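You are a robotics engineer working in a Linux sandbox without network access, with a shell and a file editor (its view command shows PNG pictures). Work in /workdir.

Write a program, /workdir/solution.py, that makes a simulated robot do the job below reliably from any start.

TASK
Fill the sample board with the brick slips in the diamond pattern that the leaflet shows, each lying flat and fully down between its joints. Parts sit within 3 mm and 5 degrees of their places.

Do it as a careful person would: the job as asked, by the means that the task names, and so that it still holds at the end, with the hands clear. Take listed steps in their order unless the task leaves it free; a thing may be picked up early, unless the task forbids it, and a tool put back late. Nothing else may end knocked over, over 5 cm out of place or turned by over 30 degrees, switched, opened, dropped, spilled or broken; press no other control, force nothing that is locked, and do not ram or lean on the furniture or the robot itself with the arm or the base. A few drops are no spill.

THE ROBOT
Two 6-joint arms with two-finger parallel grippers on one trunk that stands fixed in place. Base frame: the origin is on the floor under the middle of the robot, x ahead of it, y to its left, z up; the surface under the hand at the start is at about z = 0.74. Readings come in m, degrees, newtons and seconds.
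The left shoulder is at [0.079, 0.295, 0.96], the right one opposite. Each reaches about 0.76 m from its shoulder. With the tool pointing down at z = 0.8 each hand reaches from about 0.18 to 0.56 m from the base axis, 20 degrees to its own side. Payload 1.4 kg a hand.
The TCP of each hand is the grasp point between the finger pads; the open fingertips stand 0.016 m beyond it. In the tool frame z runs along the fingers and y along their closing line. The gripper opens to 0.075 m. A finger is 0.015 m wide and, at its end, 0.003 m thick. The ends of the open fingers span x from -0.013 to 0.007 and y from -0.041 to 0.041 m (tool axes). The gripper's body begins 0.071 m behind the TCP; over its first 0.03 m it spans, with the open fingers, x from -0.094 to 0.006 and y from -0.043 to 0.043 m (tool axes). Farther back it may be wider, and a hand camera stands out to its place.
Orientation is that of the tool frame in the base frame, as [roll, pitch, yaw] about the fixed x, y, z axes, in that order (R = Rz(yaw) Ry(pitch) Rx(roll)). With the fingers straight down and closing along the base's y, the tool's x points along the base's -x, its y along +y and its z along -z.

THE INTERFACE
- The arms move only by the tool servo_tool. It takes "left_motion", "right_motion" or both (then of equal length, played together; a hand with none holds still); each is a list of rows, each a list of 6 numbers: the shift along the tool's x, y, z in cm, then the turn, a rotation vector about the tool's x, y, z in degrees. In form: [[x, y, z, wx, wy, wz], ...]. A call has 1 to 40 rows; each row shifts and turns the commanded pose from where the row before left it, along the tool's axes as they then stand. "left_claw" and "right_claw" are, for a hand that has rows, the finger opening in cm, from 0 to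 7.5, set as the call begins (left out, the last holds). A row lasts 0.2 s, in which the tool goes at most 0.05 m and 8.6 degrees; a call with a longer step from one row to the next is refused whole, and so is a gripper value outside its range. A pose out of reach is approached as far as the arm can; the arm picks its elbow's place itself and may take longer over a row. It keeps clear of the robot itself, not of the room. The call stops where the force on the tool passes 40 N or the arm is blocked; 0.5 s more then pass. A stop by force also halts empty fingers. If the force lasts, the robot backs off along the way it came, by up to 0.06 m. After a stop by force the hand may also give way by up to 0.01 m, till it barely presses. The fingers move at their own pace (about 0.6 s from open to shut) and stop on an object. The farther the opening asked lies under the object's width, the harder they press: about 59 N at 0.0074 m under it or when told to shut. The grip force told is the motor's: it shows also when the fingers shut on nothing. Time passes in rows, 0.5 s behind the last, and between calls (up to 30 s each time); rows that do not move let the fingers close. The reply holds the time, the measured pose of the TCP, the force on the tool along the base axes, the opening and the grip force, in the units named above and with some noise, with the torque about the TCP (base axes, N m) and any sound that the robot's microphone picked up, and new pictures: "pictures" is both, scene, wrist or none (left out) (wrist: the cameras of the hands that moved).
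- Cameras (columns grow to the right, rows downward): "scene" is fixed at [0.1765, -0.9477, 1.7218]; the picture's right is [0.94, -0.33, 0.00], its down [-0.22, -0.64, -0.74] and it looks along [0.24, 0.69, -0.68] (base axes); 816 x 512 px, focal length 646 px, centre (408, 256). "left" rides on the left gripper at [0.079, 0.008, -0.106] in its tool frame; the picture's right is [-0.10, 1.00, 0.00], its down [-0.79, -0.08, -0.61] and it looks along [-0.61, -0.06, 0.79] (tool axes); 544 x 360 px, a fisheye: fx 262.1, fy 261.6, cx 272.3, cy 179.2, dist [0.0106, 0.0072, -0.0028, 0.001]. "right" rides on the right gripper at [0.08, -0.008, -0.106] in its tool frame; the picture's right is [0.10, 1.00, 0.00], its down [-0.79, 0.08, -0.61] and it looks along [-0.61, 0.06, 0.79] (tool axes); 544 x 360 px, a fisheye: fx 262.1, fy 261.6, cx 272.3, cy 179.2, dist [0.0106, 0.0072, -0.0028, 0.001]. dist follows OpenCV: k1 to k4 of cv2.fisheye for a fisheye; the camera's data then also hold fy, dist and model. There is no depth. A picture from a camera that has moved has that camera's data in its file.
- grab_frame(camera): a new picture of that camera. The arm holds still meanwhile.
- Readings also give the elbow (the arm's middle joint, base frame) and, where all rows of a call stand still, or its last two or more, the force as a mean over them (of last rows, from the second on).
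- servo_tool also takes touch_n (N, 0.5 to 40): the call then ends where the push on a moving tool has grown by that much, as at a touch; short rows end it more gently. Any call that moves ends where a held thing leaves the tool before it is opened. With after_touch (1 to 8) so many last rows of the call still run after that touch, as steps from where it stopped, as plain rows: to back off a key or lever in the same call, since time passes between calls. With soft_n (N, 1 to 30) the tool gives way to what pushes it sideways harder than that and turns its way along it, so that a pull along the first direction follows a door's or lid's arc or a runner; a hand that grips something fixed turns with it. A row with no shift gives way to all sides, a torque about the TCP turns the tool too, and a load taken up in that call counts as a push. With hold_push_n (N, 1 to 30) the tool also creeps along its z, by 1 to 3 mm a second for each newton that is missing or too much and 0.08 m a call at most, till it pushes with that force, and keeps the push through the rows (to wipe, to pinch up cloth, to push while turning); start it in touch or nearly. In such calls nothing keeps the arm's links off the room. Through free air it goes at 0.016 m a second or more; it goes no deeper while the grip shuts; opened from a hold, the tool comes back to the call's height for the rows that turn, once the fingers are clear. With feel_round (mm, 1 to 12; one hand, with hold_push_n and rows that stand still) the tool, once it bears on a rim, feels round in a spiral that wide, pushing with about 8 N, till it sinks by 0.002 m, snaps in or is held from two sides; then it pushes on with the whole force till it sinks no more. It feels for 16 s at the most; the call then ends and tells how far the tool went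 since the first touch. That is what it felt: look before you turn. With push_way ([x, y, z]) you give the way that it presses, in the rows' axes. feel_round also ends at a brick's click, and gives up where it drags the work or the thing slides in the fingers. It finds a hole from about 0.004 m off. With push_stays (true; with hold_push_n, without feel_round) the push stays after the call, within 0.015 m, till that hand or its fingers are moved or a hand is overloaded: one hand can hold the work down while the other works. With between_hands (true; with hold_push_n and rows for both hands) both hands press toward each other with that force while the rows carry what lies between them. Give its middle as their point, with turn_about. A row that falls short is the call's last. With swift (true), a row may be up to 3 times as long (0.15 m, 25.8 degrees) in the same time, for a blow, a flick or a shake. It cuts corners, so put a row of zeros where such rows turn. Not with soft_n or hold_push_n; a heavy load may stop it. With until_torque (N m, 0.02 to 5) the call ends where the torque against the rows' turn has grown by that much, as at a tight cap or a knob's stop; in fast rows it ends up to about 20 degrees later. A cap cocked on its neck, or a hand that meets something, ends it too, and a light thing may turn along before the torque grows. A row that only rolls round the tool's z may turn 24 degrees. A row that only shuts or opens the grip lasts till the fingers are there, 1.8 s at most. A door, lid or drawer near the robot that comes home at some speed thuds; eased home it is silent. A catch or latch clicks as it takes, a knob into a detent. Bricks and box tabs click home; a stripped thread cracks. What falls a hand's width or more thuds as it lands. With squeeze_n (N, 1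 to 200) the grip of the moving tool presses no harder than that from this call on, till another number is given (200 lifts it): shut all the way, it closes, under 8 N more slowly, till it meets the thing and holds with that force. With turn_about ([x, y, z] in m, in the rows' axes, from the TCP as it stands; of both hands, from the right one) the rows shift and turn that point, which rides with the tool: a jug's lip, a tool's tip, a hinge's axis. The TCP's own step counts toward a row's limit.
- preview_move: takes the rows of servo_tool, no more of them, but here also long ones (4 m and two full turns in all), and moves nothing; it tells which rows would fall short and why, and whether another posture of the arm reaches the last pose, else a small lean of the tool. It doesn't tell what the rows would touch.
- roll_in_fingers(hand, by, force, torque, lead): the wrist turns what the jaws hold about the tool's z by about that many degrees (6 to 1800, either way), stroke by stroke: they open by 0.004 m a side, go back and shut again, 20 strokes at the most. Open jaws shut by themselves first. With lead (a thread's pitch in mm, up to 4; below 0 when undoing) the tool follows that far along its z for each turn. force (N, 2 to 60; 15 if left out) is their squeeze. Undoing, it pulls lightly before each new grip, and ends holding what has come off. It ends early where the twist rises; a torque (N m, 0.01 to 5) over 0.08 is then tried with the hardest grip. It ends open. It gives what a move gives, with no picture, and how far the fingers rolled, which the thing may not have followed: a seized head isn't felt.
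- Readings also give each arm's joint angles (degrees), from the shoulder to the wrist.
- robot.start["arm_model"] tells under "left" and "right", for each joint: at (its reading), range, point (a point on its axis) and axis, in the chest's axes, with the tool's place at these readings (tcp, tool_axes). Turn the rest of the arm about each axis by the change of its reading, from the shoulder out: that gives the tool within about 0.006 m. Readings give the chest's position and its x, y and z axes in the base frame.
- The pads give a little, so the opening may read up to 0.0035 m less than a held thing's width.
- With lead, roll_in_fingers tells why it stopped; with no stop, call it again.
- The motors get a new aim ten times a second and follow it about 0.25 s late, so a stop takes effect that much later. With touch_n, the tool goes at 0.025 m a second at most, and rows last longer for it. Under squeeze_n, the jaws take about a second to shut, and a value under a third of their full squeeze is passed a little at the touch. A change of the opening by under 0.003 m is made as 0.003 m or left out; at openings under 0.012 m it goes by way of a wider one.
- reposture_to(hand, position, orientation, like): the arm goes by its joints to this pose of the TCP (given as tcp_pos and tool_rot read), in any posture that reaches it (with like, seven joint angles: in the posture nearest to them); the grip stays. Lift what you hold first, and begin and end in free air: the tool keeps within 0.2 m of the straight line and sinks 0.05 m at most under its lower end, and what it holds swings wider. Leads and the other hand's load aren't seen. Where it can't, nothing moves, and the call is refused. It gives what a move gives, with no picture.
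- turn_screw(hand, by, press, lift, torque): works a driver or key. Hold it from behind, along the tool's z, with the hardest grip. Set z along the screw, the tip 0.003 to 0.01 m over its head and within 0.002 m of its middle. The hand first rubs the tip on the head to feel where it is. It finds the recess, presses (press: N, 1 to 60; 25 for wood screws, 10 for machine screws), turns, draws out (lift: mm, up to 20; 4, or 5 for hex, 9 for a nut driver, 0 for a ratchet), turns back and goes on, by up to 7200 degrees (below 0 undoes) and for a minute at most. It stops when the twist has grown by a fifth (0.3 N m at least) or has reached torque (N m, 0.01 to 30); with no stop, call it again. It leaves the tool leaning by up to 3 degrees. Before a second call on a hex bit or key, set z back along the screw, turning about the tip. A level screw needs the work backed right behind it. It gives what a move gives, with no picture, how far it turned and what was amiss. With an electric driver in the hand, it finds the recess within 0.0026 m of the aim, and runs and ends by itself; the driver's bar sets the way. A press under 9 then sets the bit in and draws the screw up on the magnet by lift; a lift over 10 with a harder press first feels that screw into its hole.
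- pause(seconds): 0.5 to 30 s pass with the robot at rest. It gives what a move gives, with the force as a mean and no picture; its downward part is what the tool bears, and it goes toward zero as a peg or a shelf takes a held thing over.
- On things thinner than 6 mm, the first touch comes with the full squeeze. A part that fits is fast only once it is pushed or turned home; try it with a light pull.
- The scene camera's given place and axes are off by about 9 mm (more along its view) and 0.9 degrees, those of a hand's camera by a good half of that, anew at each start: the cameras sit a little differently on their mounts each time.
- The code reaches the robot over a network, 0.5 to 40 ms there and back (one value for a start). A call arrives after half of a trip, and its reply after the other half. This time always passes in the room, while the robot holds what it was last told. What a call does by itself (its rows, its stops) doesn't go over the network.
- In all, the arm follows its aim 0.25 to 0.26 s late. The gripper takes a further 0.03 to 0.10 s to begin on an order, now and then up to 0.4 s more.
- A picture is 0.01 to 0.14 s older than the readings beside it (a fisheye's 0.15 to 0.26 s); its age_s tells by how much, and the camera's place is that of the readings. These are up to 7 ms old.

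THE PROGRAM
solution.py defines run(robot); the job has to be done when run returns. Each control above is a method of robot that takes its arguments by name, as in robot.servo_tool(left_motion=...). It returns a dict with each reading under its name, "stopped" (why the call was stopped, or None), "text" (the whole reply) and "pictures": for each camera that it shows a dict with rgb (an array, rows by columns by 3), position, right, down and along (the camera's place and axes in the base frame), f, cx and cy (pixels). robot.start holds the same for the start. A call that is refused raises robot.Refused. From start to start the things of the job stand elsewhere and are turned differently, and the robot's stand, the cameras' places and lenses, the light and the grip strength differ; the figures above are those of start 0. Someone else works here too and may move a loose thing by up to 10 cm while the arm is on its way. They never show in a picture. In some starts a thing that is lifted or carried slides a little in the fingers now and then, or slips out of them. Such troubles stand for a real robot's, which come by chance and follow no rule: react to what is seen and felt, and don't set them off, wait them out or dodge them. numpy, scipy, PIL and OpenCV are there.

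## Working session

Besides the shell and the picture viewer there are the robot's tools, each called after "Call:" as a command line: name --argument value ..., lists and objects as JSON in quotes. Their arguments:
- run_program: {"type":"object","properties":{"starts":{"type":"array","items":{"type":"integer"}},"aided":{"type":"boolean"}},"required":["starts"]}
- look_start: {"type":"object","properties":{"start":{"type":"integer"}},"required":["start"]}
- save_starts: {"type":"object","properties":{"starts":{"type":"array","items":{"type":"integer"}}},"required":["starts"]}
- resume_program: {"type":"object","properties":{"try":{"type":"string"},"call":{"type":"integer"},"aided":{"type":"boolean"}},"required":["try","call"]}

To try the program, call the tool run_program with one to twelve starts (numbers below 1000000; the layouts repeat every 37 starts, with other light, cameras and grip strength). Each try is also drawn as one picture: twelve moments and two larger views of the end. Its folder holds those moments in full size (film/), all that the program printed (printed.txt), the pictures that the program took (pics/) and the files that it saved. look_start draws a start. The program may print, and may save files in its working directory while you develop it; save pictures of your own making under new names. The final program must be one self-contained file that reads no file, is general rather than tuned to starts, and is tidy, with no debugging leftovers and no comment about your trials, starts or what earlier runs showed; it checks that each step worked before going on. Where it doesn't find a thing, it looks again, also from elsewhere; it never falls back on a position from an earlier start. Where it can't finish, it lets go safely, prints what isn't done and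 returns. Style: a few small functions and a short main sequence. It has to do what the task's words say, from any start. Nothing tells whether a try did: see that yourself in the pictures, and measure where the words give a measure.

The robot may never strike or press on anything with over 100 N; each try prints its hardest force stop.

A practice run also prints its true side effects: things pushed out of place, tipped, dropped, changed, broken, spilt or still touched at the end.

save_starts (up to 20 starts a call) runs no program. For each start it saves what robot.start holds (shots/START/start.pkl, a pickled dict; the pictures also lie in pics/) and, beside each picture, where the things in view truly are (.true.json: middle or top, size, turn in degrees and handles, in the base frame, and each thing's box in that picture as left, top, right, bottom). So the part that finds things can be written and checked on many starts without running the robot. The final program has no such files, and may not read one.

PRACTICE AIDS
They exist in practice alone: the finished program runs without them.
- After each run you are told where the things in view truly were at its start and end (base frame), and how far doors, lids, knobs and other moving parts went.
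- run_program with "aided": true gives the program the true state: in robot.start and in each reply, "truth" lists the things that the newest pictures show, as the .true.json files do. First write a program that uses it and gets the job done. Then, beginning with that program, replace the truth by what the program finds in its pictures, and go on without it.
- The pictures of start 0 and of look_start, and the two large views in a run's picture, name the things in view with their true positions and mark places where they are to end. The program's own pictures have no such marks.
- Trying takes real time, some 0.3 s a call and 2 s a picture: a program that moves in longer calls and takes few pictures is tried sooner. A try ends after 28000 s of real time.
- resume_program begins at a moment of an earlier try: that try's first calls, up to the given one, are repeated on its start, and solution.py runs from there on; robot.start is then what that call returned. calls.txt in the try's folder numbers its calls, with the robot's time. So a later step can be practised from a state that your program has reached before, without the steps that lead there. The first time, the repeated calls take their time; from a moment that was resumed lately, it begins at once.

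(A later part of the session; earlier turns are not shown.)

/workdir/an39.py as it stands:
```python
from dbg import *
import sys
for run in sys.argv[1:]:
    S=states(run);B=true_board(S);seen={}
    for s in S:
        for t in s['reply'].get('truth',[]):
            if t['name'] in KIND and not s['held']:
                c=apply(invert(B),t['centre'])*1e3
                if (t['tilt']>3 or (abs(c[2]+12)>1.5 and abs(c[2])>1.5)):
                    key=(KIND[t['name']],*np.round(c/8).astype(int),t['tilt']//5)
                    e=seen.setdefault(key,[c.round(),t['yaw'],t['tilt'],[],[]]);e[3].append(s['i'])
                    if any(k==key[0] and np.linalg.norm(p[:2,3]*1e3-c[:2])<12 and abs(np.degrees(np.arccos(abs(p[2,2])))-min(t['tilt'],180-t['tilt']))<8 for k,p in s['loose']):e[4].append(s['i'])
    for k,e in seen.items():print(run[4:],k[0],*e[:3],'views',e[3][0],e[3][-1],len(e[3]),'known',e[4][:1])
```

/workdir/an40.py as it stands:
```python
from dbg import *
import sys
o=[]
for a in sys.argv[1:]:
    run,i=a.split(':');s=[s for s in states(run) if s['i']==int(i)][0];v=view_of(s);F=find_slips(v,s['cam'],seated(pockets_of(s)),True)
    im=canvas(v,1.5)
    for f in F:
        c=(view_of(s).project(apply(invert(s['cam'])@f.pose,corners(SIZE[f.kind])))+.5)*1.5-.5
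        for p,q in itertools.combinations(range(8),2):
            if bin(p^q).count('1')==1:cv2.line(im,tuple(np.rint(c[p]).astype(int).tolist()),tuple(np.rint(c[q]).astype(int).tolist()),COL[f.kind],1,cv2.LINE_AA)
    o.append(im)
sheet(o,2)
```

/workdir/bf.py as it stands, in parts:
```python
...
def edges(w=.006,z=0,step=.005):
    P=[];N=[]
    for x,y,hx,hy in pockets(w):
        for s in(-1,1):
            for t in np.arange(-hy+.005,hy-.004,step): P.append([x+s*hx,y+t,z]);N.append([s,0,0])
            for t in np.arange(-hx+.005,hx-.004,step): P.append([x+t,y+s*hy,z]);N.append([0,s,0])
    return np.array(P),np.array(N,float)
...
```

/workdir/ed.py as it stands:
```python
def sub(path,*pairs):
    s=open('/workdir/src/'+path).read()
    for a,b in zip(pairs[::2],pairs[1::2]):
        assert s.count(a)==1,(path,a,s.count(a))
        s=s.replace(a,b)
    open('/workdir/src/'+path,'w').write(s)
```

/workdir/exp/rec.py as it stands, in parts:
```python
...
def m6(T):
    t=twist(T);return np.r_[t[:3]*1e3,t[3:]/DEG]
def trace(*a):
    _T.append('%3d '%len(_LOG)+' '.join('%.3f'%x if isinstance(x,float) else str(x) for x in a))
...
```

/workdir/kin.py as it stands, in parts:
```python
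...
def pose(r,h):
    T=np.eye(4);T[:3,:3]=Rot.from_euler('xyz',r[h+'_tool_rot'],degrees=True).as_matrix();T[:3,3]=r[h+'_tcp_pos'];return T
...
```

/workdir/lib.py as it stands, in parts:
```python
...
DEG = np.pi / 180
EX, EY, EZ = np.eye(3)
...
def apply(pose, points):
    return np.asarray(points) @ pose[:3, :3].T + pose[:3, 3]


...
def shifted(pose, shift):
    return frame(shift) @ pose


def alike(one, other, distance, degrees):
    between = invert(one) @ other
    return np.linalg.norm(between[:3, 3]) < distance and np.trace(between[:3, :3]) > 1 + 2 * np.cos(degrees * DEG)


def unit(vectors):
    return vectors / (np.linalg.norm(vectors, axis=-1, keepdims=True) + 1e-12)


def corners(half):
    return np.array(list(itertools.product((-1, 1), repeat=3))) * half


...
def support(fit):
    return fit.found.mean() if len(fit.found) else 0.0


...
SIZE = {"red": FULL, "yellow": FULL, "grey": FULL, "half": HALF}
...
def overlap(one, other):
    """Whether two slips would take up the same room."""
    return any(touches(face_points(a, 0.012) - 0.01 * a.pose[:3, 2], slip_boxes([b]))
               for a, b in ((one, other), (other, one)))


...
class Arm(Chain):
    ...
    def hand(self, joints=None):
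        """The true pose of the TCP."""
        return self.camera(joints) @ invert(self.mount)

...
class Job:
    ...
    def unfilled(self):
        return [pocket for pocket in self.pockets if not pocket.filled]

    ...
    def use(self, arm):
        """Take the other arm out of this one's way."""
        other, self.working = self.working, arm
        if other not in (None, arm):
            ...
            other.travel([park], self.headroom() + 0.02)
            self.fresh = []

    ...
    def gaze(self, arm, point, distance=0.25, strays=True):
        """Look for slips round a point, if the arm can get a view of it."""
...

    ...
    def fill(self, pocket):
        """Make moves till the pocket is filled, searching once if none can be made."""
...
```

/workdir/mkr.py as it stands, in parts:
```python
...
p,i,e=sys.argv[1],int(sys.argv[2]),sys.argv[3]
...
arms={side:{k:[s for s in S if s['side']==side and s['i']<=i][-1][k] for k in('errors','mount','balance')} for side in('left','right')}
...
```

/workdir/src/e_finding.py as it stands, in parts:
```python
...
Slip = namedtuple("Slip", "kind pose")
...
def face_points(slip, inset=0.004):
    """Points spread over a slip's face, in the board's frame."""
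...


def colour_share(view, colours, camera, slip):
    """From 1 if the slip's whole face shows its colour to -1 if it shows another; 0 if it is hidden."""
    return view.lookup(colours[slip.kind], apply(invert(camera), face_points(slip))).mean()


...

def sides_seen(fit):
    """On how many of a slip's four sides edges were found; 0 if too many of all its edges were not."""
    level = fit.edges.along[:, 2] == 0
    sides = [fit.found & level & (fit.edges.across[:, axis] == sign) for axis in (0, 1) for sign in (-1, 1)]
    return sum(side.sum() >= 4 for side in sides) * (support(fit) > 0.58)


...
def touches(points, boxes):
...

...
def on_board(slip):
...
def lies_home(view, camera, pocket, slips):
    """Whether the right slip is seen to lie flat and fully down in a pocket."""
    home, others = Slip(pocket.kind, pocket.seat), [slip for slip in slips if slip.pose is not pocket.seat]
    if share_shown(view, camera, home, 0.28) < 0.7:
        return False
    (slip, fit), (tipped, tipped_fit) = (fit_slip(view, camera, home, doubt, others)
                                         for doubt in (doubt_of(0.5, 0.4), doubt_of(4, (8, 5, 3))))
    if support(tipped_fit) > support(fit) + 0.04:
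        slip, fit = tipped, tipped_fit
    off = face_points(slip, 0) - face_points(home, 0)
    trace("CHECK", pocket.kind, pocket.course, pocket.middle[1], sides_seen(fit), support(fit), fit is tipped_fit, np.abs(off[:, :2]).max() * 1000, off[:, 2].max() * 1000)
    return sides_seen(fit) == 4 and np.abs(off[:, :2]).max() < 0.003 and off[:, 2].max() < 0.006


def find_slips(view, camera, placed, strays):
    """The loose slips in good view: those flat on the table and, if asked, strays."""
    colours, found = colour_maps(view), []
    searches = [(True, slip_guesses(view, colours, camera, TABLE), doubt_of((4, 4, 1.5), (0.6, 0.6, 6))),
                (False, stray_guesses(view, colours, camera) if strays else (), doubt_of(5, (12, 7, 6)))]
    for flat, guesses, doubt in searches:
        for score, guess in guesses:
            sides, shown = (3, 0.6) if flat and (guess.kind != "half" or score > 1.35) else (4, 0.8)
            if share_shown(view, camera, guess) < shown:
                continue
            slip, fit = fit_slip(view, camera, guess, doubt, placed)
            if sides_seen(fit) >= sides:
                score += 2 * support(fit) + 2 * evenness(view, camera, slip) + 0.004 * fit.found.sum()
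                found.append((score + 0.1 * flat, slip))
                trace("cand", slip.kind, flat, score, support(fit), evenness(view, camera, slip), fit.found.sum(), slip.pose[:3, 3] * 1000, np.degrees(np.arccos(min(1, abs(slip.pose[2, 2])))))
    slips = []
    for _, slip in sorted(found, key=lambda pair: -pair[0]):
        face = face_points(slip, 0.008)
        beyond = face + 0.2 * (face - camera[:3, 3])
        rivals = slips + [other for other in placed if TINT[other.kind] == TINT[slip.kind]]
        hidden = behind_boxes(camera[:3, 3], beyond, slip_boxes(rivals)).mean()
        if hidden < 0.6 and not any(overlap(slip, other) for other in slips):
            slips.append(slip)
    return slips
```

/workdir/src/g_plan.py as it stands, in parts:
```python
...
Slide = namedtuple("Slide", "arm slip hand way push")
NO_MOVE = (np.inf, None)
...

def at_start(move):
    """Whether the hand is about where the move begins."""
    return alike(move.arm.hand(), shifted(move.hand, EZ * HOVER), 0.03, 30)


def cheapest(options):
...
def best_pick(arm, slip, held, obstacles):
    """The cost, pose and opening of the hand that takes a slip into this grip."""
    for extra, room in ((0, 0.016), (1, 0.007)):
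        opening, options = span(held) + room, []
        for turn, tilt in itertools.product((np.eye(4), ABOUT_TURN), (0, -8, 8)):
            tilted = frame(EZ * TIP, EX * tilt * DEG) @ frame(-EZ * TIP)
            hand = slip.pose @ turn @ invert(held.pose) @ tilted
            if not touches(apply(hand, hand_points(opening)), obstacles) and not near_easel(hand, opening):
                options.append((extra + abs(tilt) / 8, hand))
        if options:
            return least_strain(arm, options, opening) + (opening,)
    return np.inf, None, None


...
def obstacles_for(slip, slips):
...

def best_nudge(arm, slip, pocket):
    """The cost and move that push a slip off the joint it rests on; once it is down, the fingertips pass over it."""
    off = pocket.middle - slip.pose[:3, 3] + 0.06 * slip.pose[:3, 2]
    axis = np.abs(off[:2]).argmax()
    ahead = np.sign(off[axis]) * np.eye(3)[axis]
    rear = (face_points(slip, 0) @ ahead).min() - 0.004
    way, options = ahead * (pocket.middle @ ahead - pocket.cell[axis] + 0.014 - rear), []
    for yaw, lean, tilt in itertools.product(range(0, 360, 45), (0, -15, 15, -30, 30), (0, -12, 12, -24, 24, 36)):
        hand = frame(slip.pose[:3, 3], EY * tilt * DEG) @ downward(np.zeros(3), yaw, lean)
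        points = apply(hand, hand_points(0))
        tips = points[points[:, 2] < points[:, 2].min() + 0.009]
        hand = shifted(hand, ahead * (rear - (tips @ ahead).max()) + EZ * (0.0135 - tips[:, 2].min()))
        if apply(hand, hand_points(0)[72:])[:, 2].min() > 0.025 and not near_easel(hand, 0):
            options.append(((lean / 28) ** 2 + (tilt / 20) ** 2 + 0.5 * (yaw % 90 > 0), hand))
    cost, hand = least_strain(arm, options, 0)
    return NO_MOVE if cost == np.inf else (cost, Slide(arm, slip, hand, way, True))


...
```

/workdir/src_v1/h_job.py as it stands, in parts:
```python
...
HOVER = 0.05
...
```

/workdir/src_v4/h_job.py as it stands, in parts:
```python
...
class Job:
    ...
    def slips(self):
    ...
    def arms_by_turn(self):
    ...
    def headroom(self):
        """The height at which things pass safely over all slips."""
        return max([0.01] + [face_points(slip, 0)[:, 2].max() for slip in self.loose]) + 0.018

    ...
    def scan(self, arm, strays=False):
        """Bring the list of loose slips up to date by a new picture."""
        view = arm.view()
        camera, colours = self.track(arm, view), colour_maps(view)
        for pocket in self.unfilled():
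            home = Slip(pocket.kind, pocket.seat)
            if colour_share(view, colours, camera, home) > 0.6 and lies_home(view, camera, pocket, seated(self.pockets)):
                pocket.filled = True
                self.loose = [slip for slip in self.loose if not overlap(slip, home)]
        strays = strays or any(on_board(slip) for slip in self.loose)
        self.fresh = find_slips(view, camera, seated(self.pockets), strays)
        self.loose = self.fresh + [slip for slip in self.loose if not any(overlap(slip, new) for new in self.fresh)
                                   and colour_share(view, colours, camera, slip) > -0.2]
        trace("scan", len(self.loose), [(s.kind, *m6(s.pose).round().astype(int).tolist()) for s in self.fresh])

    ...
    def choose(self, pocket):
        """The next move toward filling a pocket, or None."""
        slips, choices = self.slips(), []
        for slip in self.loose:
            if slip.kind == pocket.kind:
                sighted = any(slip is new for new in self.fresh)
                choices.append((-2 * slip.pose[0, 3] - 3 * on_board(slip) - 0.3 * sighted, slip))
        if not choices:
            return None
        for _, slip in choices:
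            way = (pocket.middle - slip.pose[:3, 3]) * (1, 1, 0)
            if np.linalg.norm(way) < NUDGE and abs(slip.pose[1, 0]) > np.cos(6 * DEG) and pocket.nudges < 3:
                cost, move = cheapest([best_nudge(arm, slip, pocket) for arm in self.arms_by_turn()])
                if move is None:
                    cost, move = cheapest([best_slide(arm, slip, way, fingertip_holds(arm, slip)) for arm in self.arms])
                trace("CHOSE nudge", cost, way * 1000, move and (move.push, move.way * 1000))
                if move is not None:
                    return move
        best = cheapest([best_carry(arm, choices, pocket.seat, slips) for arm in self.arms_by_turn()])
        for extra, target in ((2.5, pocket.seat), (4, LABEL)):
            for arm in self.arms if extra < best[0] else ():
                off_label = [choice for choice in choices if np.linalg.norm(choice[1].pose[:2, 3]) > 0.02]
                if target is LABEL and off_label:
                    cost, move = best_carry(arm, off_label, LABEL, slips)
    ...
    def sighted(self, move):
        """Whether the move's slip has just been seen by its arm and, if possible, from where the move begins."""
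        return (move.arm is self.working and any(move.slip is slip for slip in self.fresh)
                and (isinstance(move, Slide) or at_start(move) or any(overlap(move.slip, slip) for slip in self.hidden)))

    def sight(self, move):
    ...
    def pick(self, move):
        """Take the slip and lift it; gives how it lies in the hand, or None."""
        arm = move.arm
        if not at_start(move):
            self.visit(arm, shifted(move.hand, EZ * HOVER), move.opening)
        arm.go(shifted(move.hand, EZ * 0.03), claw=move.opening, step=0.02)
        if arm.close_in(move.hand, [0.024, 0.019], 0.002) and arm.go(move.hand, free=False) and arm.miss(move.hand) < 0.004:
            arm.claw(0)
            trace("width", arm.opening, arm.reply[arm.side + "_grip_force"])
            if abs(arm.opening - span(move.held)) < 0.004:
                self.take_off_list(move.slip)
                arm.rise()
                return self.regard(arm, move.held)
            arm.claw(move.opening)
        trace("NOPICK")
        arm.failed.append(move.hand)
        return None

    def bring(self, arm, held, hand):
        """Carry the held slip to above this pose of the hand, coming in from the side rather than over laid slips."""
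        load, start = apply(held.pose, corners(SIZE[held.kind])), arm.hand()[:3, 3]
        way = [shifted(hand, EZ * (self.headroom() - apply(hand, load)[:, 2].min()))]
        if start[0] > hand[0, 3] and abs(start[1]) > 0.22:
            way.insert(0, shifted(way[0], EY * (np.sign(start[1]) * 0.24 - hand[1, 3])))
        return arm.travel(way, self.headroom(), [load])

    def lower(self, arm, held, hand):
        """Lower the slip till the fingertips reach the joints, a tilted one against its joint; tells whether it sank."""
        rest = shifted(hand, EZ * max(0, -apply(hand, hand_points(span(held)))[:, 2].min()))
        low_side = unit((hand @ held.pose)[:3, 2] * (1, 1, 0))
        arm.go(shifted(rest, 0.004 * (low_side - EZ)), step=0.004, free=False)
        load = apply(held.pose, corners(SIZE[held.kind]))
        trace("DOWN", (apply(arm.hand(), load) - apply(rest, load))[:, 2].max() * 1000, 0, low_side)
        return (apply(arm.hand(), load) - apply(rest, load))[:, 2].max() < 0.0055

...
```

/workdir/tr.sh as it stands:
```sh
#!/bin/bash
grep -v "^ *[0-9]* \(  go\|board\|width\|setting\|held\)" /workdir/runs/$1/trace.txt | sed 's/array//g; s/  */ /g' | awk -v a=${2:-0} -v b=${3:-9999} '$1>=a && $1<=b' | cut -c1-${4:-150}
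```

View /workdir/v/a.png

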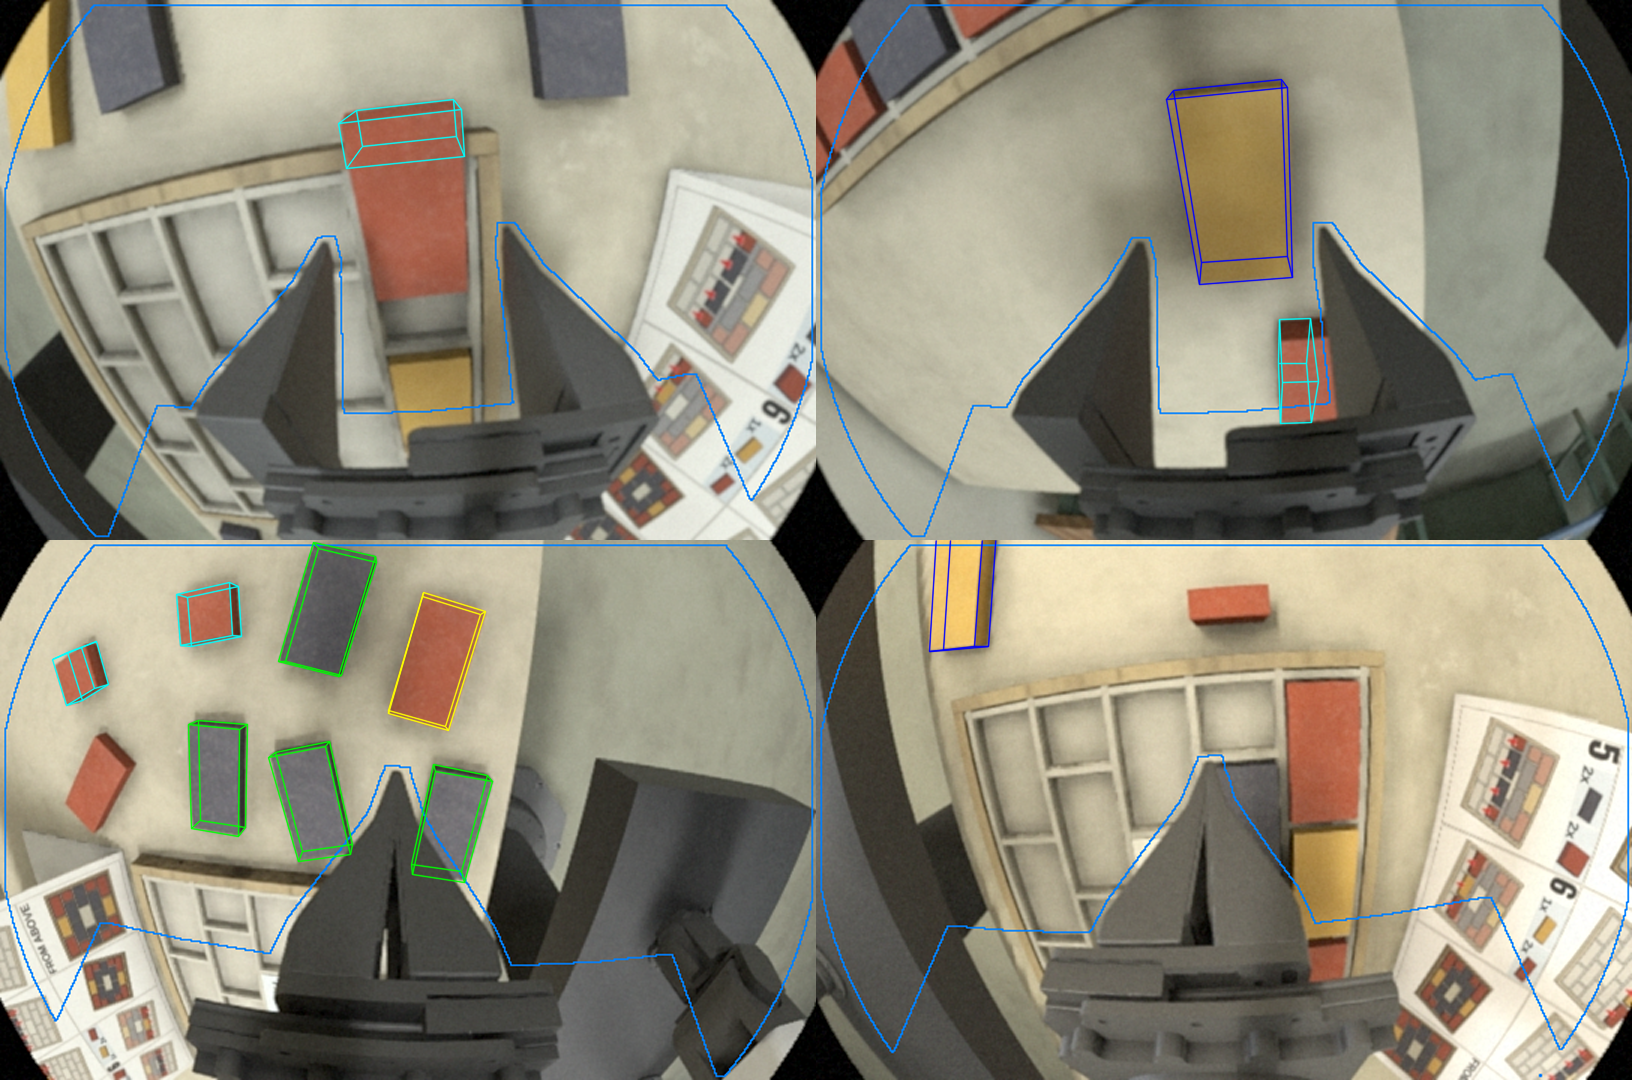

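```bash
cd /workdir && cat > /tmp/e2.py <<'EOF'
import sys; sys.path.insert(0,'/workdir')
from ed import sub
sub('e_finding.py',
'''def sides_seen(fit):
    """On how many of a slip's four sides edges were found; 0 if too many of all its edges were not."""
    level = fit.edges.along[:, 2] == 0
    sides = [fit.found & level & (fit.edges.across[:, axis] == sign) for axis in (0, 1) for sign in (-1, 1)]
    return sum(side.sum() >= 4 for side in sides) * (support(fit) > 0.58)
''','''def steep(slip):
    return abs(slip.pose[2, 2]) < np.cos(33 * DEG)


def sides_seen(slip, fit):
    """On how many of a slip's four sides edges were found; 0 if too many of all its edges were not."""
    up = np.abs(slip.pose[2, :3]).argmax()
    level = fit.found & (fit.edges.along[:, up] == 0)
    sides = [level & (fit.edges.across[:, axis] == sign) for axis in range(3) for sign in (-1, 1) if axis != up]
    return sum(side.sum() >= 4 for side in sides) * (support(fit) > (0.87 if steep(slip) else 0.58))
''',
'sides_seen(fit), support(fit), fit is','sides_seen(slip, fit), support(fit), fit is',
'return sides_seen(fit) == 4','return sides_seen(slip, fit) == 4',
'if sides_seen(fit) >= sides','if sides_seen(slip, fit) >= sides')
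sub('g_plan.py',
'''def best_nudge(arm, slip, pocket):
    """The cost and move that push a slip off the joint it rests on; once it is down, the fingertips pass over it."""
    off = pocket.middle - slip.pose[:3, 3] + 0.06 * slip.pose[:3, 2]
    axis = np.abs(off[:2]).argmax()
    ahead = np.sign(off[axis]) * np.eye(3)[axis]
    rear = (face_points(slip, 0) @ ahead).min() - 0.004
    way, options = ahead * (pocket.middle @ ahead - pocket.cell[axis] + 0.014 - rear), []
    for yaw''','''def best_push(arm, slip, ahead, height, end):
    """The cost and move by which the shut fingertips, at a height, push a slip ahead till they are at `end`."""
    rear, options = (slip_corners(slip) @ ahead).min() - 0.004, []
    for yaw''',
'EZ * (0.0135 - tips[:, 2].min()))','EZ * (height - tips[:, 2].min()))',
'''    return NO_MOVE if cost == np.inf else (cost, Slide(arm, slip, hand, way, True))
''','''    return NO_MOVE if cost == np.inf else (cost, Slide(arm, slip, hand, ahead * (end - rear), True))


def best_nudge(arm, slip, pocket):
    """The push that takes a slip off the joint it rests on; once it is down, the fingertips pass over it."""
    off = pocket.middle - slip.pose[:3, 3] + 0.06 * slip.pose[:3, 2]
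    axis = np.abs(off[:2]).argmax()
    ahead = np.sign(off[axis]) * np.eye(3)[axis]
    return best_push(arm, slip, ahead, 0.0135, pocket.middle @ ahead - pocket.cell[axis] + 0.014)


def best_topple(arm, slip, slips):
    """The push that lays a steep slip flat, if possible away from the board and from other slips."""
    middle, height, options = slip.pose[:3, 3], max(0.014, slip_corners(slip)[:, 2].max() - 0.012), []
    for side in (-1, 1):
        ahead = unit(side * slip.pose[:3, 2] * (1, 1, 0))
        fallen = Slip(slip.kind, shifted(slip.pose, 0.04 * ahead))
        cost, move = best_push(arm, slip, ahead, height, middle @ ahead + 0.025)
        options.append((cost + 3 * touches(face_points(fallen, 0), obstacles_for(slip, slips)), move))
    return cheapest(options)
''')
sub('e_finding.py',
'''def colour_share(''','''def slip_corners(slip):
    return apply(slip.pose, corners(SIZE[slip.kind]))


def colour_share(''')
sub('h_job.py',
'max([0.01] + [face_points(slip, 0)[:, 2].max() for slip in self.loose])','max([0.01] + [slip_corners(slip)[:, 2].max() for slip in self.loose])',
'load, start = apply(held.pose, corners(SIZE[held.kind])), arm','load, start = slip_corners(held), arm',
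'        load = apply(held.pose, corners(SIZE[held.kind]))\n','        load = slip_corners(held)\n',
'strays or any(on_board(slip) for slip in self.loose)','strays or any(on_board(slip) or steep(slip) for slip in self.loose)',
'''        for _, slip in choices:
            way =''','''        for _, slip in choices:
            if steep(slip):
                cost, move = cheapest([best_topple(arm, slip, slips) for arm in self.arms_by_turn()])
                trace("CHOSE topple", cost, m6(slip.pose), move and (move.arm.side, move.way * 1000))
                if move is not None:
                    return move
            way =''')
EOF
python /tmp/e2.py && ./build.sh && export OMP_NUM_THREADS=1; (python ev6.py 028_start39 200 600 > /tmp/o1 2>&1; python ev6.py 028_start38 >> /tmp/o1 2>&1 ) &  (python ev6.py 028_start49 > /tmp/o2 2>&1; python ev6.py 028_start50 >> /tmp/o2 2>&1); wait; cat /tmp/o1 /tmp/o2 | grep -v " ok " | cut -c1-130; cat /tmp/o1 /tmp/o2 | grep -c " ok "
```

```text
start39 425 MISS half [  85. -213.    0.] 90 cam [ -18. -381.  114.]
start39 469 BAD grey [ -1. 110.   6.] 5 | true [ -2. 110.   6.] 15
start39 532 MISS half [  85. -213.    0.] 90 cam [-21. -81. 220.]
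start39 588 MISS half [  85. -213.    0.] 90 cam [-21. -79. 220.]
028_start39 69 scans 110 found 2.97 s each
start38 577 BAD yellow [-124.   -0.    9.] 7 | true [-123.    0.    6.] 16
start38 669 BAD half [ -62. -137.    9.] 9 | true [ -59. -137.    0.] 0
start38 725 BAD half [ -60. -138.    6.] 9 | true [ -59. -137.    0.] 0
028_start38 62 scans 125 found 3.15 s each
start49 225 MISS half [  84. -197.    1.] 48 cam [  99. -308.  152.]
028_start49 52 scans 140 found 3.03 s each
028_start50 45 scans 121 found 2.68 s each
28
```

```bash
cd /workdir && ls exp; sed -n '345,352p' runs/028_start39/calls.txt | cut -c1-120; ./tr.sh 028_start39 335 356 150; cat > exp/top.py <<'EOF'

def exp(job,robot):
    job.gaze(job.arms[0],(0.06,0.2,0),0.25)
    job.gaze(job.arms[1],(0.085,-0.2,0),0.25)
    for pocket in [p for p in job.unfilled() if p.kind=='half']:job.fill(pocket)
    job.use(None)
EOF
python mkr.py 028_start39 349 exp/top.py; sed -i 's/^\( *\)trace("cand".*$//' src/e_finding.py; sed -i '/^$/{N;/^\n    slips = \[\]$/D}' src/e_finding.py; tail -22 src/e_finding.py | head -14; python mkr.py 028_start39 349 exp/top.py
```

```text
drag1.py
drag2.py
drop.py
e1.py
e2.py
e3.py
e4.py
off.py
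rec.py
rel.py
tilt.py
345 673.8 s servo_tool
346 673.8 s grab_frame
347 677.5 s servo_tool
348 677.5 s grab_frame
349 683.7 s servo_tool
350 683.7 s grab_frame
351 687.4 s servo_tool
352 688.5 s servo_tool
337 GONE
343 scan 8 []
345 scan 8 [('yellow', -152, 273, -12, 0, 0, 81)]
347 scan 8 [('yellow', -152, 274, -12, 0, 0, 80)]
349 scan 8 [('yellow', -152, 274, -12, 0, 0, 80)]
349 CHOSE half 1 -0.078 ('Carry', False, 'left', ([ 39. , 376.5, -13.4, -0.1, 0.4, 107.1]))
351 scan 8 [('half', 41, 376, -13, 0, 0, 107), ('yellow', -152, 275, -13, 0, 0, 80), ('red', -139, 419, -13, 0, 0, 80)]
351 CHOSE half 1 -0.381 ('Carry', False, 'left', ([ 40.6, 376.2, -13.2, -0.3, 0.2, 106.7]))
    """The loose slips in good view: those flat on the table and, if asked, strays."""
    colours, found = colour_maps(view), []
    searches = [(True, slip_guesses(view, colours, camera, TABLE), doubt_of((4, 4, 1.5), (0.6, 0.6, 6))),
                (False, stray_guesses(view, colours, camera) if strays else (), doubt_of(5, (12, 7, 6)))]
    for flat, guesses, doubt in searches:
        for score, guess in guesses:
            sides, shown = (3, 0.6) if flat and (guess.kind != "half" or score > 1.35) else (4, 0.8)
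            if share_shown(view, camera, guess) < shown:
                continue
            slip, fit = fit_slip(view, camera, guess, doubt, placed)
            if sides_seen(slip, fit) >= sides:
                score += 2 * support(fit) + 2 * evenness(view, camera, slip) + 0.004 * fit.found.sum()
                found.append((score + 0.1 * flat, slip))
    slips = []
```

Call:
resume_program --try "028_start39" --call 348 --aided true

```text
start 39: the program ran to its end; ended at 1158 s after 176 calls; force stops 0; side effects: none; picture: runs/029_start39/film.png
truly, at the start (base frame, m): red brick slip middle [0.501, -0.218, 0.75], turned -81.0 degrees; yellow brick slip middle [0.33, 0.445, 0.75], turned -99.0 degrees; red brick slip middle [0.228, -0.347, 0.75], turned -118.0 degrees; red half slip middle [0.575, -0.341, 0.75], turned -72.0 degrees; grey brick slip middle [0.332, 0.322, 0.75], turned -93.0 degrees; grey brick slip middle [0.34, -0.215, 0.75], turned 97.0 degrees; red half slip middle [0.513, 0.448, 0.75], turned 120.0 degrees; grey brick slip middle [0.321, -0.381, 0.75], turned -98.0 degrees; grey brick slip middle [0.422, -0.225, 0.75], turned -93.0 degrees; red half slip middle [0.453, -0.335, 0.75], turned -75.0 degrees; grey brick slip middle [0.508, 0.302, 0.75], turned -94.0 degrees; grey brick slip middle [0.235, -0.22, 0.75], turned -72.0 degrees; red half slip middle [0.413, 0.426, 0.75], turned -73.0 degrees; red brick slip middle [0.416, 0.324, 0.75], turned -94.0 degrees; yellow brick slip middle [0.222, 0.323, 0.75], turned -99.0 degrees; red brick slip middle [0.233, 0.467, 0.75], turned -99.0 degrees
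truly, at the end (base frame, m): red brick slip middle [0.495, -0.06, 0.762], turned 90.0 degrees; yellow brick slip middle [0.496, 0.051, 0.762], turned 90.0 degrees; red brick slip middle [0.228, -0.347, 0.75], turned -118.0 degrees; red half slip middle [0.467, -0.158, 0.75], turned -90.0 degrees; grey brick slip middle [0.435, 0.105, 0.762], turned -90.0 degrees; grey brick slip middle [0.34, -0.215, 0.75], turned 97.0 degrees; red half slip middle [0.435, 0.187, 0.762], turned 90.0 degrees; grey brick slip middle [0.321, -0.381, 0.75], turned -98.0 degrees; grey brick slip middle [0.421, -0.231, 0.75], turned -95.0 degrees; red half slip middle [0.436, -0.087, 0.762], turned 90.0 degrees; grey brick slip middle [0.435, -0.004, 0.762], turned -91.0 degrees; grey brick slip middle [0.235, -0.22, 0.75], turned -72.0 degrees; red half slip middle [0.316, 0.188, 0.762], turned -90.0 degrees; red brick slip middle [0.494, 0.16, 0.762], turned -90.0 degrees; yellow brick slip middle [0.222, 0.323, 0.75], turned -99.0 degrees; red brick slip middle [0.233, 0.467, 0.75], turned -99.0 degrees
```

```bash
cd /workdir && ./tr.sh 029_start39 0 999 170 | grep -v "CHECK\|off\|DOWN"
```

```text
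 4 scan 9 [('yellow', -152, 274, -12, 0, 0, 80), ('half', 62, 214, 0, -70, -69, -69)]
 8 scan 10 [('half', 86, -213, 2, 85, 59, -81), ('grey', -35, -266, -13, 0, 0, 97), ('grey', -140, -271, -13, 0, 0, 107)]
 8 CHOSE topple 3.000 [ 86. -212.7 2.5 85. 59. -80.9] ('right', ([ 12.9, 37.5, 0. ]))
 19 scan 10 [('half', 90, -201, 1, 32, -32, 86), ('grey', -35, -266, -13, 0, 0, 98), ('grey', -140, -271, -12, 0, 0, 108)]
 19 CHOSE topple 0.000 [ 90. -201.2 0.9 32.4 -31.9 86.4] ('right', ([-0.7, 52.6, -0. ]))
 28 scan 10 [('half', 90, -202, 1, 32, -32, 87), ('grey', -35, -266, -13, 0, 0, 97), ('grey', -140, -271, -12, 0, 0, 108)]
 28 CHOSE topple 0.000 [ 90.1 -201.5 0.9 31.7 -31.8 86.9] ('right', ([-0.4, 52.8, -0. ]))
 37 scan 10 [('half', 90, -201, 0, 32, -31, 86), ('grey', -35, -266, -13, 0, 0, 97), ('grey', -140, -271, -13, 0, 0, 108)]
 37 CHOSE topple 0.287 [ 90.2 -201.3 0.3 32. -31.3 86.2] ('right', ([-0.7, 52.8, -0. ]))
 46 scan 10 [('half', 90, -201, 1, 32, -32, 86), ('grey', -35, -265, -13, 0, 0, 98), ('grey', -140, -271, -13, 0, 0, 107)]
 46 CHOSE topple 3.000 [ 90. -201. 0.8 32.4 -32.3 86.4] ('right', ([ 0.4, -52.6, 0. ]))
 54 scan 10 [('grey', 47, -281, -12, 0, 0, 85), ('grey', -35, -266, -13, 0, 0, 97), ('half', 90, -224, 0, 73, 67, -73), ('grey', -140, -271, -13, 0, 0, 107)]
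 54 CHOSE topple 0.287 [ 89.7 -223.7 0.1 73.2 66.7 -72.8] ('right', ([ 3.5, 38.9, 0. ]))
 62 scan 10 [('half', 92, -205, 1, 30, -30, 85), ('grey', -35, -266, -13, 0, 0, 97), ('grey', -140, -271, -12, 0, 0, 108)]
 62 CHOSE topple 0.287 [ 92.3 -204.9 0.6 29.8 -29.7 85.1] ('right', ([ 0.5, 53.1, -0. ]))
 71 scan 10 [('half', 93, -208, -11, 0, 0, 90), ('grey', -36, -266, -13, 0, 0, 98), ('grey', -141, -271, -12, 0, 0, 107)]
 71 CHOSE topple 0.000 [ 61.5 214.2 -0.1 -70.3 -69. -69.4] ('left', ([ -0.5, -39.2, 0. ]))
 71 ASIDE
 74 scan 10 [('yellow', -152, 274, -12, 0, 0, 80), ('half', 62, 214, 1, -70, -69, -70)]
 74 CHOSE topple 0.000 [ 61.8 214.4 0.7 -70.4 -69. -69.5] ('left', ([ -0.6, -39.2, 0. ]))
 82 scan 10 [('half', 61, 198, 1, -37, 36, 84), ('yellow', -152, 274, -12, 0, 0, 80)]
 82 CHOSE topple 0.000 [ 61.1 197.7 0.7 -36.8 36.2 84.4] ('left', ([-0.3, 51.9, 0. ]))
 91 scan 10 [('half', 61, 207, -12, 0, 0, 89), ('yellow', -152, 274, -12, 0, 0, 80)]
 91 CHOSE half 1 -0.422 ('Carry', False, 'left', ([ 60.8, 206.7, -11.9, -0.2, 0.3, 89.4]))
 93 scan 10 [('half', 61, 208, -11, 0, 0, 90), ('yellow', -151, 275, -12, 0, 0, 80)]
 93 CHOSE half 1 -0.423 ('Carry', False, 'left', ([ 61.4, 208. , -11.2, -0.2, 0.4, 89.6]))
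113 CHOSE half 3 -0.185 ('Carry', False, 'right', ([ 92.6, -207.9, -11.3, 0.2, -0.2, 90.3]))
116 scan 9 [('half', 92, -206, -13, 0, 0, 90), ('grey', -36, -265, -13, 0, 0, 97), ('grey', -141, -268, -11, 0, 0, 108)]
116 CHOSE half 3 -0.484 ('Carry', False, 'right', ([ 91.9, -205.8, -12.5, -0.1, 0.3, 89.9]))
118 scan 9 [('half', 93, -208, -11, 0, 0, 90), ('grey', -34, -266, -12, 0, -1, 97), ('grey', 47, -281, -13, 0, 0, 85)]
118 CHOSE half 3 -0.487 ('Carry', False, 'right', ([ 93.3, -208. , -11.4, 0.3, -0.1, 90.4]))
120 scan 9 [('half', 93, -208, -12, 0, 0, 90), ('grey', -36, -268, -13, 0, 0, 97)]
120 CHOSE half 3 -0.485 ('Carry', False, 'right', ([ 92.5, -208.3, -12.1, -0.2, 0.3, 90.1]))
122 scan 9 [('half', 93, -208, -11, 0, 0, 90), ('grey', -34, -266, -12, 0, 0, 97), ('grey', 47, -281, -13, 0, 0, 85)]
122 CHOSE half 3 -0.487 ('Carry', False, 'right', ([ 93.3, -208. , -11.3, 0.3, -0.2, 90.5]))
124 scan 9 [('half', 93, -208, -12, 0, 0, 90), ('grey', -36, -267, -13, -1, 0, 98), ('grey', -140, -270, -11, -1, 0, 108)]
124 CHOSE half 3 -0.485 ('Carry', False, 'right', ([ 92.6, -208.5, -12.1, -0.2, 0.2, 89.9]))
126 scan 9 [('half', 93, -208, -11, 0, 0, 90), ('grey', -34, -266, -13, 0, -1, 97), ('grey', 47, -281, -13, 0, 0, 86)]
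126 CHOSE half 3 -0.487 ('Carry', False, 'right', ([ 93.3, -208. , -11.4, 0.3, -0.2, 90.5]))
128 scan 9 [('half', 92, -209, -12, 0, 0, 90), ('grey', -36, -268, -13, -1, 0, 97), ('grey', -141, -271, -11, -1, 0, 108)]
128 CHOSE half 3 -0.485 ('Carry', False, 'right', ([ 92.4, -208.8, -11.9, -0.2, 0.3, 90. ]))
130 scan 9 [('half', 93, -208, -11, 0, 0, 90), ('grey', -34, -266, -12, 0, -1, 97), ('grey', 47, -281, -13, 0, 0, 85)]
130 CHOSE half 3 -0.486 ('Carry', False, 'right', ([ 93.2, -208.1, -11.4, 0.3, -0.2, 90.5]))
132 scan 9 [('half', 93, -208, -12, 0, 0, 90), ('grey', -141, -271, -11, -1, 0, 108), ('grey', -36, -267, -13, -1, 0, 97)]
132 CHOSE half 3 -0.485 ('Carry', False, 'right', ([ 92.5, -207.9, -11.7, -0.3, 0.3, 90.2]))
134 scan 9 [('half', 93, -208, -11, 0, 0, 91), ('grey', -34, -266, -13, 0, -1, 98), ('grey', 47, -281, -13, 0, 0, 85)]
134 CHOSE half 3 -0.487 ('Carry', False, 'right', ([ 93.3, -208.2, -11.2, 0.2, -0.1, 90.7]))
136 scan 9 [('half', 92, -208, -12, 0, 0, 90), ('grey', -36, -267, -13, -1, 0, 98), ('grey', -141, -271, -11, -1, 0, 109)]
136 CHOSE half 3 -0.485 ('Carry', False, 'right', ([ 92.4, -207.7, -12. , -0.2, 0.3, 90. ]))
138 scan 9 [('half', 93, -208, -12, 0, 0, 90), ('grey', -34, -266, -13, 0, -1, 98), ('grey', 47, -281, -13, 0, 0, 85)]
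138 CHOSE half 3 -0.487 ('Carry', False, 'right', ([ 93.4, -207.9, -11.6, 0.4, -0.2, 90.5]))
140 scan 9 [('half', 92, -208, -12, 0, 0, 90), ('grey', -36, -267, -13, -1, 0, 97), ('grey', -140, -270, -11, -1, 0, 108)]
140 CHOSE half 3 -0.485 ('Carry', False, 'right', ([ 92.3, -207.8, -12.1, -0.2, 0.3, 90.1]))
142 scan 9 [('half', 93, -208, -11, 0, 0, 90), ('grey', -34, -266, -13, 0, -1, 97), ('grey', 47, -281, -13, 0, 0, 85)]
142 CHOSE half 3 -0.487 ('Carry', False, 'right', ([ 93.3, -208.2, -11.5, 0.3, -0.2, 90.3]))
144 scan 9 [('half', 93, -208, -12, 0, 0, 90), ('grey', -140, -269, -11, -1, 0, 108), ('grey', -36, -267, -13, -1, 0, 97)]
144 CHOSE half 3 -0.485 ('Carry', False, 'right', ([ 92.5, -207.9, -12. , -0.2, 0.3, 89.6]))
146 scan 9 [('half', 93, -208, -12, 0, 0, 90), ('grey', -34, -266, -12, 0, -1, 98), ('grey', 47, -281, -13, 0, 0, 86)]
146 CHOSE half 3 -0.487 ('Carry', False, 'right', ([ 93.4, -207.9, -11.7, 0.3, -0.2, 90.5]))
148 scan 9 [('half', 93, -208, -12, 0, 0, 90), ('grey', -141, -271, -11, -1, 0, 108), ('grey', -36, -268, -13, -1, 0, 97)]
148 CHOSE half 3 -0.485 ('Carry', False, 'right', ([ 92.5, -208.1, -12.1, -0.2, 0.3, 89.9]))
150 scan 9 [('half', 93, -208, -12, 0, 0, 90), ('grey', -34, -266, -13, 0, 0, 98), ('grey', 47, -281, -13, 0, 0, 86)]
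150 CHOSE half 3 -0.487 ('Carry', False, 'right', ([ 93.3, -208. , -11.6, 0.3, -0.2, 90.4]))
152 scan 9 [('half', 92, -208, -12, 0, 0, 90), ('grey', -36, -267, -13, -1, 0, 98), ('grey', -141, -271, -11, -1, 0, 108)]
152 CHOSE half 3 -0.485 ('Carry', False, 'right', ([ 92.4, -207.7, -11.9, -0.2, 0.3, 90.2]))
154 scan 9 [('half', 93, -208, -11, 0, 0, 90), ('grey', -34, -266, -13, 0, -1, 98), ('grey', 47, -281, -13, 0, 0, 86)]
154 CHOSE half 3 -0.078 ('Carry', False, 'left', ([ 39. , 376.5, -13.4, -0.1, 0.4, 107.1]))
157 scan 9 [('half', 40, 378, -12, 0, 0, 107), ('yellow', -153, 276, -12, 0, 0, 80), ('red', -140, 419, -12, 0, 0, 80)]
157 CHOSE half 3 -0.379 ('Carry', False, 'left', ([ 39.7, 377.6, -12.5, -0.3, 0.3, 106.9]))
177 cpu 95.198
```

```bash
cd /workdir && cat > /tmp/e3.py <<'EOF'
import sys; sys.path.insert(0,'/workdir')
from ed import sub
sub('g_plan.py',
'''def at_start(move):
    """Whether the hand is about where the move begins."""
    return alike(move.arm.hand(), shifted(move.hand, EZ * HOVER), 0.03, 30)
''','''def hovers(arm, hand):
    """Whether the hand is about where a move to this pose begins."""
    return alike(arm.hand(), shifted(hand, EZ * HOVER), 0.03, 30)
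''',
'options.append((extra + abs(tilt) / 8, hand))','options.append((extra + abs(tilt) / 8 - 0.5 * hovers(arm, hand), hand))',
'''        options.append((cost + 3 * touches(face_points(fallen, 0), obstacles_for(slip, slips)), move))
''','''        cost += 4 * on_board(fallen) + 2 * touches(face_points(fallen, 0), obstacles_for(slip, slips))
        options.append((cost, move))
''')
sub('h_job.py',
'''        return (move.arm is self.working and any(move.slip is slip for slip in self.fresh)
                and (isinstance(move, Slide) or at_start(move) or any(overlap(move.slip, slip) for slip in self.hidden)))
''','''        hidden = any(overlap(move.slip, slip) for slip in self.hidden)
        return (move.arm is self.working and any(move.slip is slip for slip in self.fresh)
                and (isinstance(move, Slide) or hidden or hovers(move.arm, move.hand)))
''',
'if not at_start(move):','if not hovers(arm, move.hand):')
EOF
python /tmp/e3.py && python mkr.py 028_start39 349 exp/top.py
```

```text
(no output)
```

Call:
resume_program --try "028_start39" --call 348 --aided true

```text
start 39: the program ran to its end; ended at 1022 s after 125 calls; force stops 0; side effects: none; picture: runs/030_start39/film.png
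truly, at the start (base frame, m): red brick slip middle [0.501, -0.218, 0.75], turned -81.0 degrees; yellow brick slip middle [0.33, 0.445, 0.75], turned -99.0 degrees; red brick slip middle [0.228, -0.347, 0.75], turned -118.0 degrees; red half slip middle [0.575, -0.341, 0.75], turned -72.0 degrees; grey brick slip middle [0.332, 0.322, 0.75], turned -93.0 degrees; grey brick slip middle [0.34, -0.215, 0.75], turned 97.0 degrees; red half slip middle [0.513, 0.448, 0.75], turned 120.0 degrees; grey brick slip middle [0.321, -0.381, 0.75], turned -98.0 degrees; grey brick slip middle [0.422, -0.225, 0.75], turned -93.0 degrees; red half slip middle [0.453, -0.335, 0.75], turned -75.0 degrees; grey brick slip middle [0.508, 0.302, 0.75], turned -94.0 degrees; grey brick slip middle [0.235, -0.22, 0.75], turned -72.0 degrees; red half slip middle [0.413, 0.426, 0.75], turned -73.0 degrees; red brick slip middle [0.416, 0.324, 0.75], turned -94.0 degrees; yellow brick slip middle [0.222, 0.323, 0.75], turned -99.0 degrees; red brick slip middle [0.233, 0.467, 0.75], turned -99.0 degrees
truly, at the end (base frame, m): red brick slip middle [0.495, -0.06, 0.762], turned 90.0 degrees; yellow brick slip middle [0.496, 0.051, 0.762], turned 90.0 degrees; red brick slip middle [0.228, -0.347, 0.75], turned -118.0 degrees; red half slip middle [0.46, -0.179, 0.765], turned 60.0 degrees; grey brick slip middle [0.435, 0.105, 0.762], turned -90.0 degrees; grey brick slip middle [0.34, -0.215, 0.75], turned 97.0 degrees; red half slip middle [0.435, 0.188, 0.762], turned 91.0 degrees; grey brick slip middle [0.321, -0.381, 0.75], turned -98.0 degrees; grey brick slip middle [0.422, -0.225, 0.75], turned -93.0 degrees; red half slip middle [0.436, -0.087, 0.762], turned 90.0 degrees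; grey brick slip middle [0.435, -0.004, 0.762], turned -91.0 degrees; grey brick slip middle [0.235, -0.22, 0.75], turned -72.0 degrees; red half slip middle [0.316, -0.088, 0.762], turned -90.0 degrees; red brick slip middle [0.496, 0.16, 0.762], turned -90.0 degrees; yellow brick slip middle [0.222, 0.323, 0.75], turned -99.0 degrees; red brick slip middle [0.233, 0.467, 0.75], turned -99.0 degrees
```

```bash
cd /workdir && ./tr.sh 030_start39 0 999 130 | grep -v "CHECK\|off\|DOWN"
```

```text
 4 scan 9 [('yellow', -152, 274, -12, 0, 0, 80), ('half', 62, 214, 0, -70, -69, -69)]
 8 scan 10 [('half', 86, -212, 2, 84, 61, -81), ('grey', -35, -266, -13, 0, 0, 98), ('grey', -140, -271, -13, 0, -1, 107)]
 8 CHOSE topple 2.000 [ 85.7 -212.3 2. 84.3 61.3 -81.2] ('right', ([-12.4, -37.9, -0. ]))
 16 scan 9 [('grey', -35, -265, -13, 0, 0, 97), ('grey', -142, -270, -14, -1, 0, 108), ('grey', 47, -276, -11, 0, 0, 87)]
 18 scan 9 [('grey', -35, -265, -13, 0, 0, 97), ('grey', -140, -271, -13, 0, 0, 108), ('grey', 47, -276, -11, 0, 0, 87)]
 20 scan 9 [('grey', -35, -265, -13, 0, 0, 97), ('grey', -140, -271, -13, 0, 0, 107), ('grey', 47, -276, -11, 0, 0, 87)]
 22 scan 9 [('half', 81, -235, -11, 0, 0, 60), ('grey', -38, -269, -14, 0, 0, 97), ('grey', -143, -272, -12, 0, 0, 107)]
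 22 CHOSE topple 0.000 [ 61.7 214.1 -0.1 -70.4 -69. -69.5] ('left', ([ -0.6, -39.2, 0. ]))
 22 ASIDE
 25 scan 9 [('yellow', -152, 275, -12, 0, 0, 80), ('half', 62, 214, 0, -70, -69, -70)]
 25 CHOSE topple 0.000 [ 61.8 214.4 0.2 -70.3 -69.1 -69.6] ('left', ([ -0.6, -39.2, 0. ]))
 33 scan 9 [('half', 61, 197, 1, -37, 36, 84), ('yellow', -152, 274, -12, 0, 0, 80)]
 33 CHOSE topple 0.000 [ 61.3 197.4 0.9 -37.3 36.4 84.3] ('left', ([-0.6, 51.8, 0. ]))
 41 scan 9 [('half', 61, 208, -12, 0, 0, 89), ('yellow', -152, 274, -12, 0, 0, 80)]
 41 CHOSE half 1 -0.422 ('Carry', False, 'left', ([ 61.2, 208.2, -12.1, -0.2, 0.3, 89.3]))
 43 scan 9 [('half', 61, 209, -12, 0, 0, 89), ('yellow', -152, 275, -12, 0, 0, 80)]
 43 CHOSE half 1 -0.922 ('Carry', False, 'left', ([ 61. , 209.3, -11.7, -0.2, 0.5, 89.4]))
 62 CHOSE half 3 -0.161 ('Carry', False, 'right', ([ 80.7, -234.7, -11.3, -0.1, -0.1, 60. ]))
 65 scan 8 [('grey', 47, -276, -12, 0, 0, 87)]
 65 CHOSE half 3 0.040 ('Carry', False, 'left', ([ 39. , 376.5, -13.4, -0.1, 0.4, 107.1]))
 68 scan 8 [('half', 41, 377, -13, 0, 0, 107), ('yellow', -151, 275, -13, 0, 0, 80), ('red', -138, 419, -12, 0, 0, 80)]
 68 CHOSE half 3 -0.764 ('Carry', False, 'left', ([ 41.2, 376.5, -13. , -0.3, 0.2, 106.6]))
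 88 SEARCH
 90 scan 7 []
 92 scan 7 [('yellow', -152, 275, -10, 0, 0, 80)]
 94 scan 7 [('red', -142, 419, -12, 0, 0, 81)]
 96 scan 7 []
 98 scan 7 [('yellow', -152, 274, -13, 0, 0, 80)]
100 scan 7 [('red', -142, 418, -13, 0, 0, 80)]
102 scan 7 []
104 scan 7 []
106 scan 6 []
109 scan 6 []
111 scan 7 [('grey', -34, -266, -12, 0, 0, 97), ('grey', -140, -271, -11, 0, 0, 108), ('grey', 47, -276, -12, 0, 0, 87)]
113 scan 7 [('red', -146, -401, -12, 0, 0, 62), ('grey', -52, -434, -12, 0, 0, 82)]
115 scan 7 [('grey', -141, -270, -12, -1, 0, 109)]
117 scan 7 [('grey', -36, -265, -13, 0, -1, 97), ('grey', 47, -275, -12, 0, 0, 87)]
119 scan 7 [('red', -147, -400, -11, 0, 0, 61), ('grey', -54, -433, -13, 0, 0, 82)]
121 scan 7 []
123 scan 7 []
125 scan 7 [('grey', -54, -434, -12, 0, 0, 82)]
126 cpu 109.941
```

```bash
cd /workdir && python an40.py 030_start39:16 030_start39:22 030_start39:65 030_start39:117; python an39.py 030_start39 028_start38 028_start49 028_start50 2>&1 | cut -c1-120 | awk '$0 ~ /half|red|grey|yellow/' | head -40
```

```text
start39 half [  35. -213.    0.] -108.0 90 views 4 8 2 known []
start39 half [ 10. 214.   0.] 90.0 90 views 4 25 7 known []
start39 half [  35. -229.    3.] 60.0 150 views 16 125 30 known []
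start39 half [ 10. 197.   1.] 90.0 48 views 33 33 1 known []
start38 red [102. 232.   1.] 65.0 14 views 103 109 4 known [109]
start38 red [121. 156.  14.] 83.0 2 views 128 132 3 known [132]
start38 half [  67. -245.  -12.] 91.0 180 views 229 233 3 known [233]
start38 half [  61. -138.    0.] 90.0 180 views 254 728 65 known []
start38 half [ 68. 180.  14.] -90.0 0 views 298 320 4 known [300]
start38 yellow [-122.   -3.   12.] -89.0 16 views 561 565 3 known [565]
start38 yellow [-123.    0.    6.] -88.0 16 views 577 577 1 known []
start49 red [120. 148.  10.] -90.0 12 views 126 132 4 known [130]
start49 half [  84. -197.    1.] -91.0 48 views 221 227 4 known []
start49 half [ 69. 242. -12.] -92.0 180 views 273 277 3 known [277]
start49 half [ 63. 243. -12.] -89.0 180 views 292 294 2 known [294]
start49 grey [  -3. -110.    6.] 90.0 15 views 381 383 2 known []
start49 grey [ -3. 110.   6.] -91.0 15 views 435 437 2 known []
start49 yellow [-122.   -2.   12.] 91.0 17 views 596 598 2 known []
start50 red [ 77. 228.   2.] -77.0 15 views 98 100 2 known [100]
start50 red [117. 148.  12.] -85.0 8 views 120 122 2 known [122]
start50 red [119. 148.  10.] -88.0 12 views 130 133 2 known [133]
start50 half [ 63. 202.   0.] 89.0 40 views 270 276 4 known []
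start50 grey [   8. -159.   14.] -91.0 2 views 316 320 3 known [320]
start50 yellow [-125.   -4.   12.] -89.0 0 views 530 532 2 known []
```

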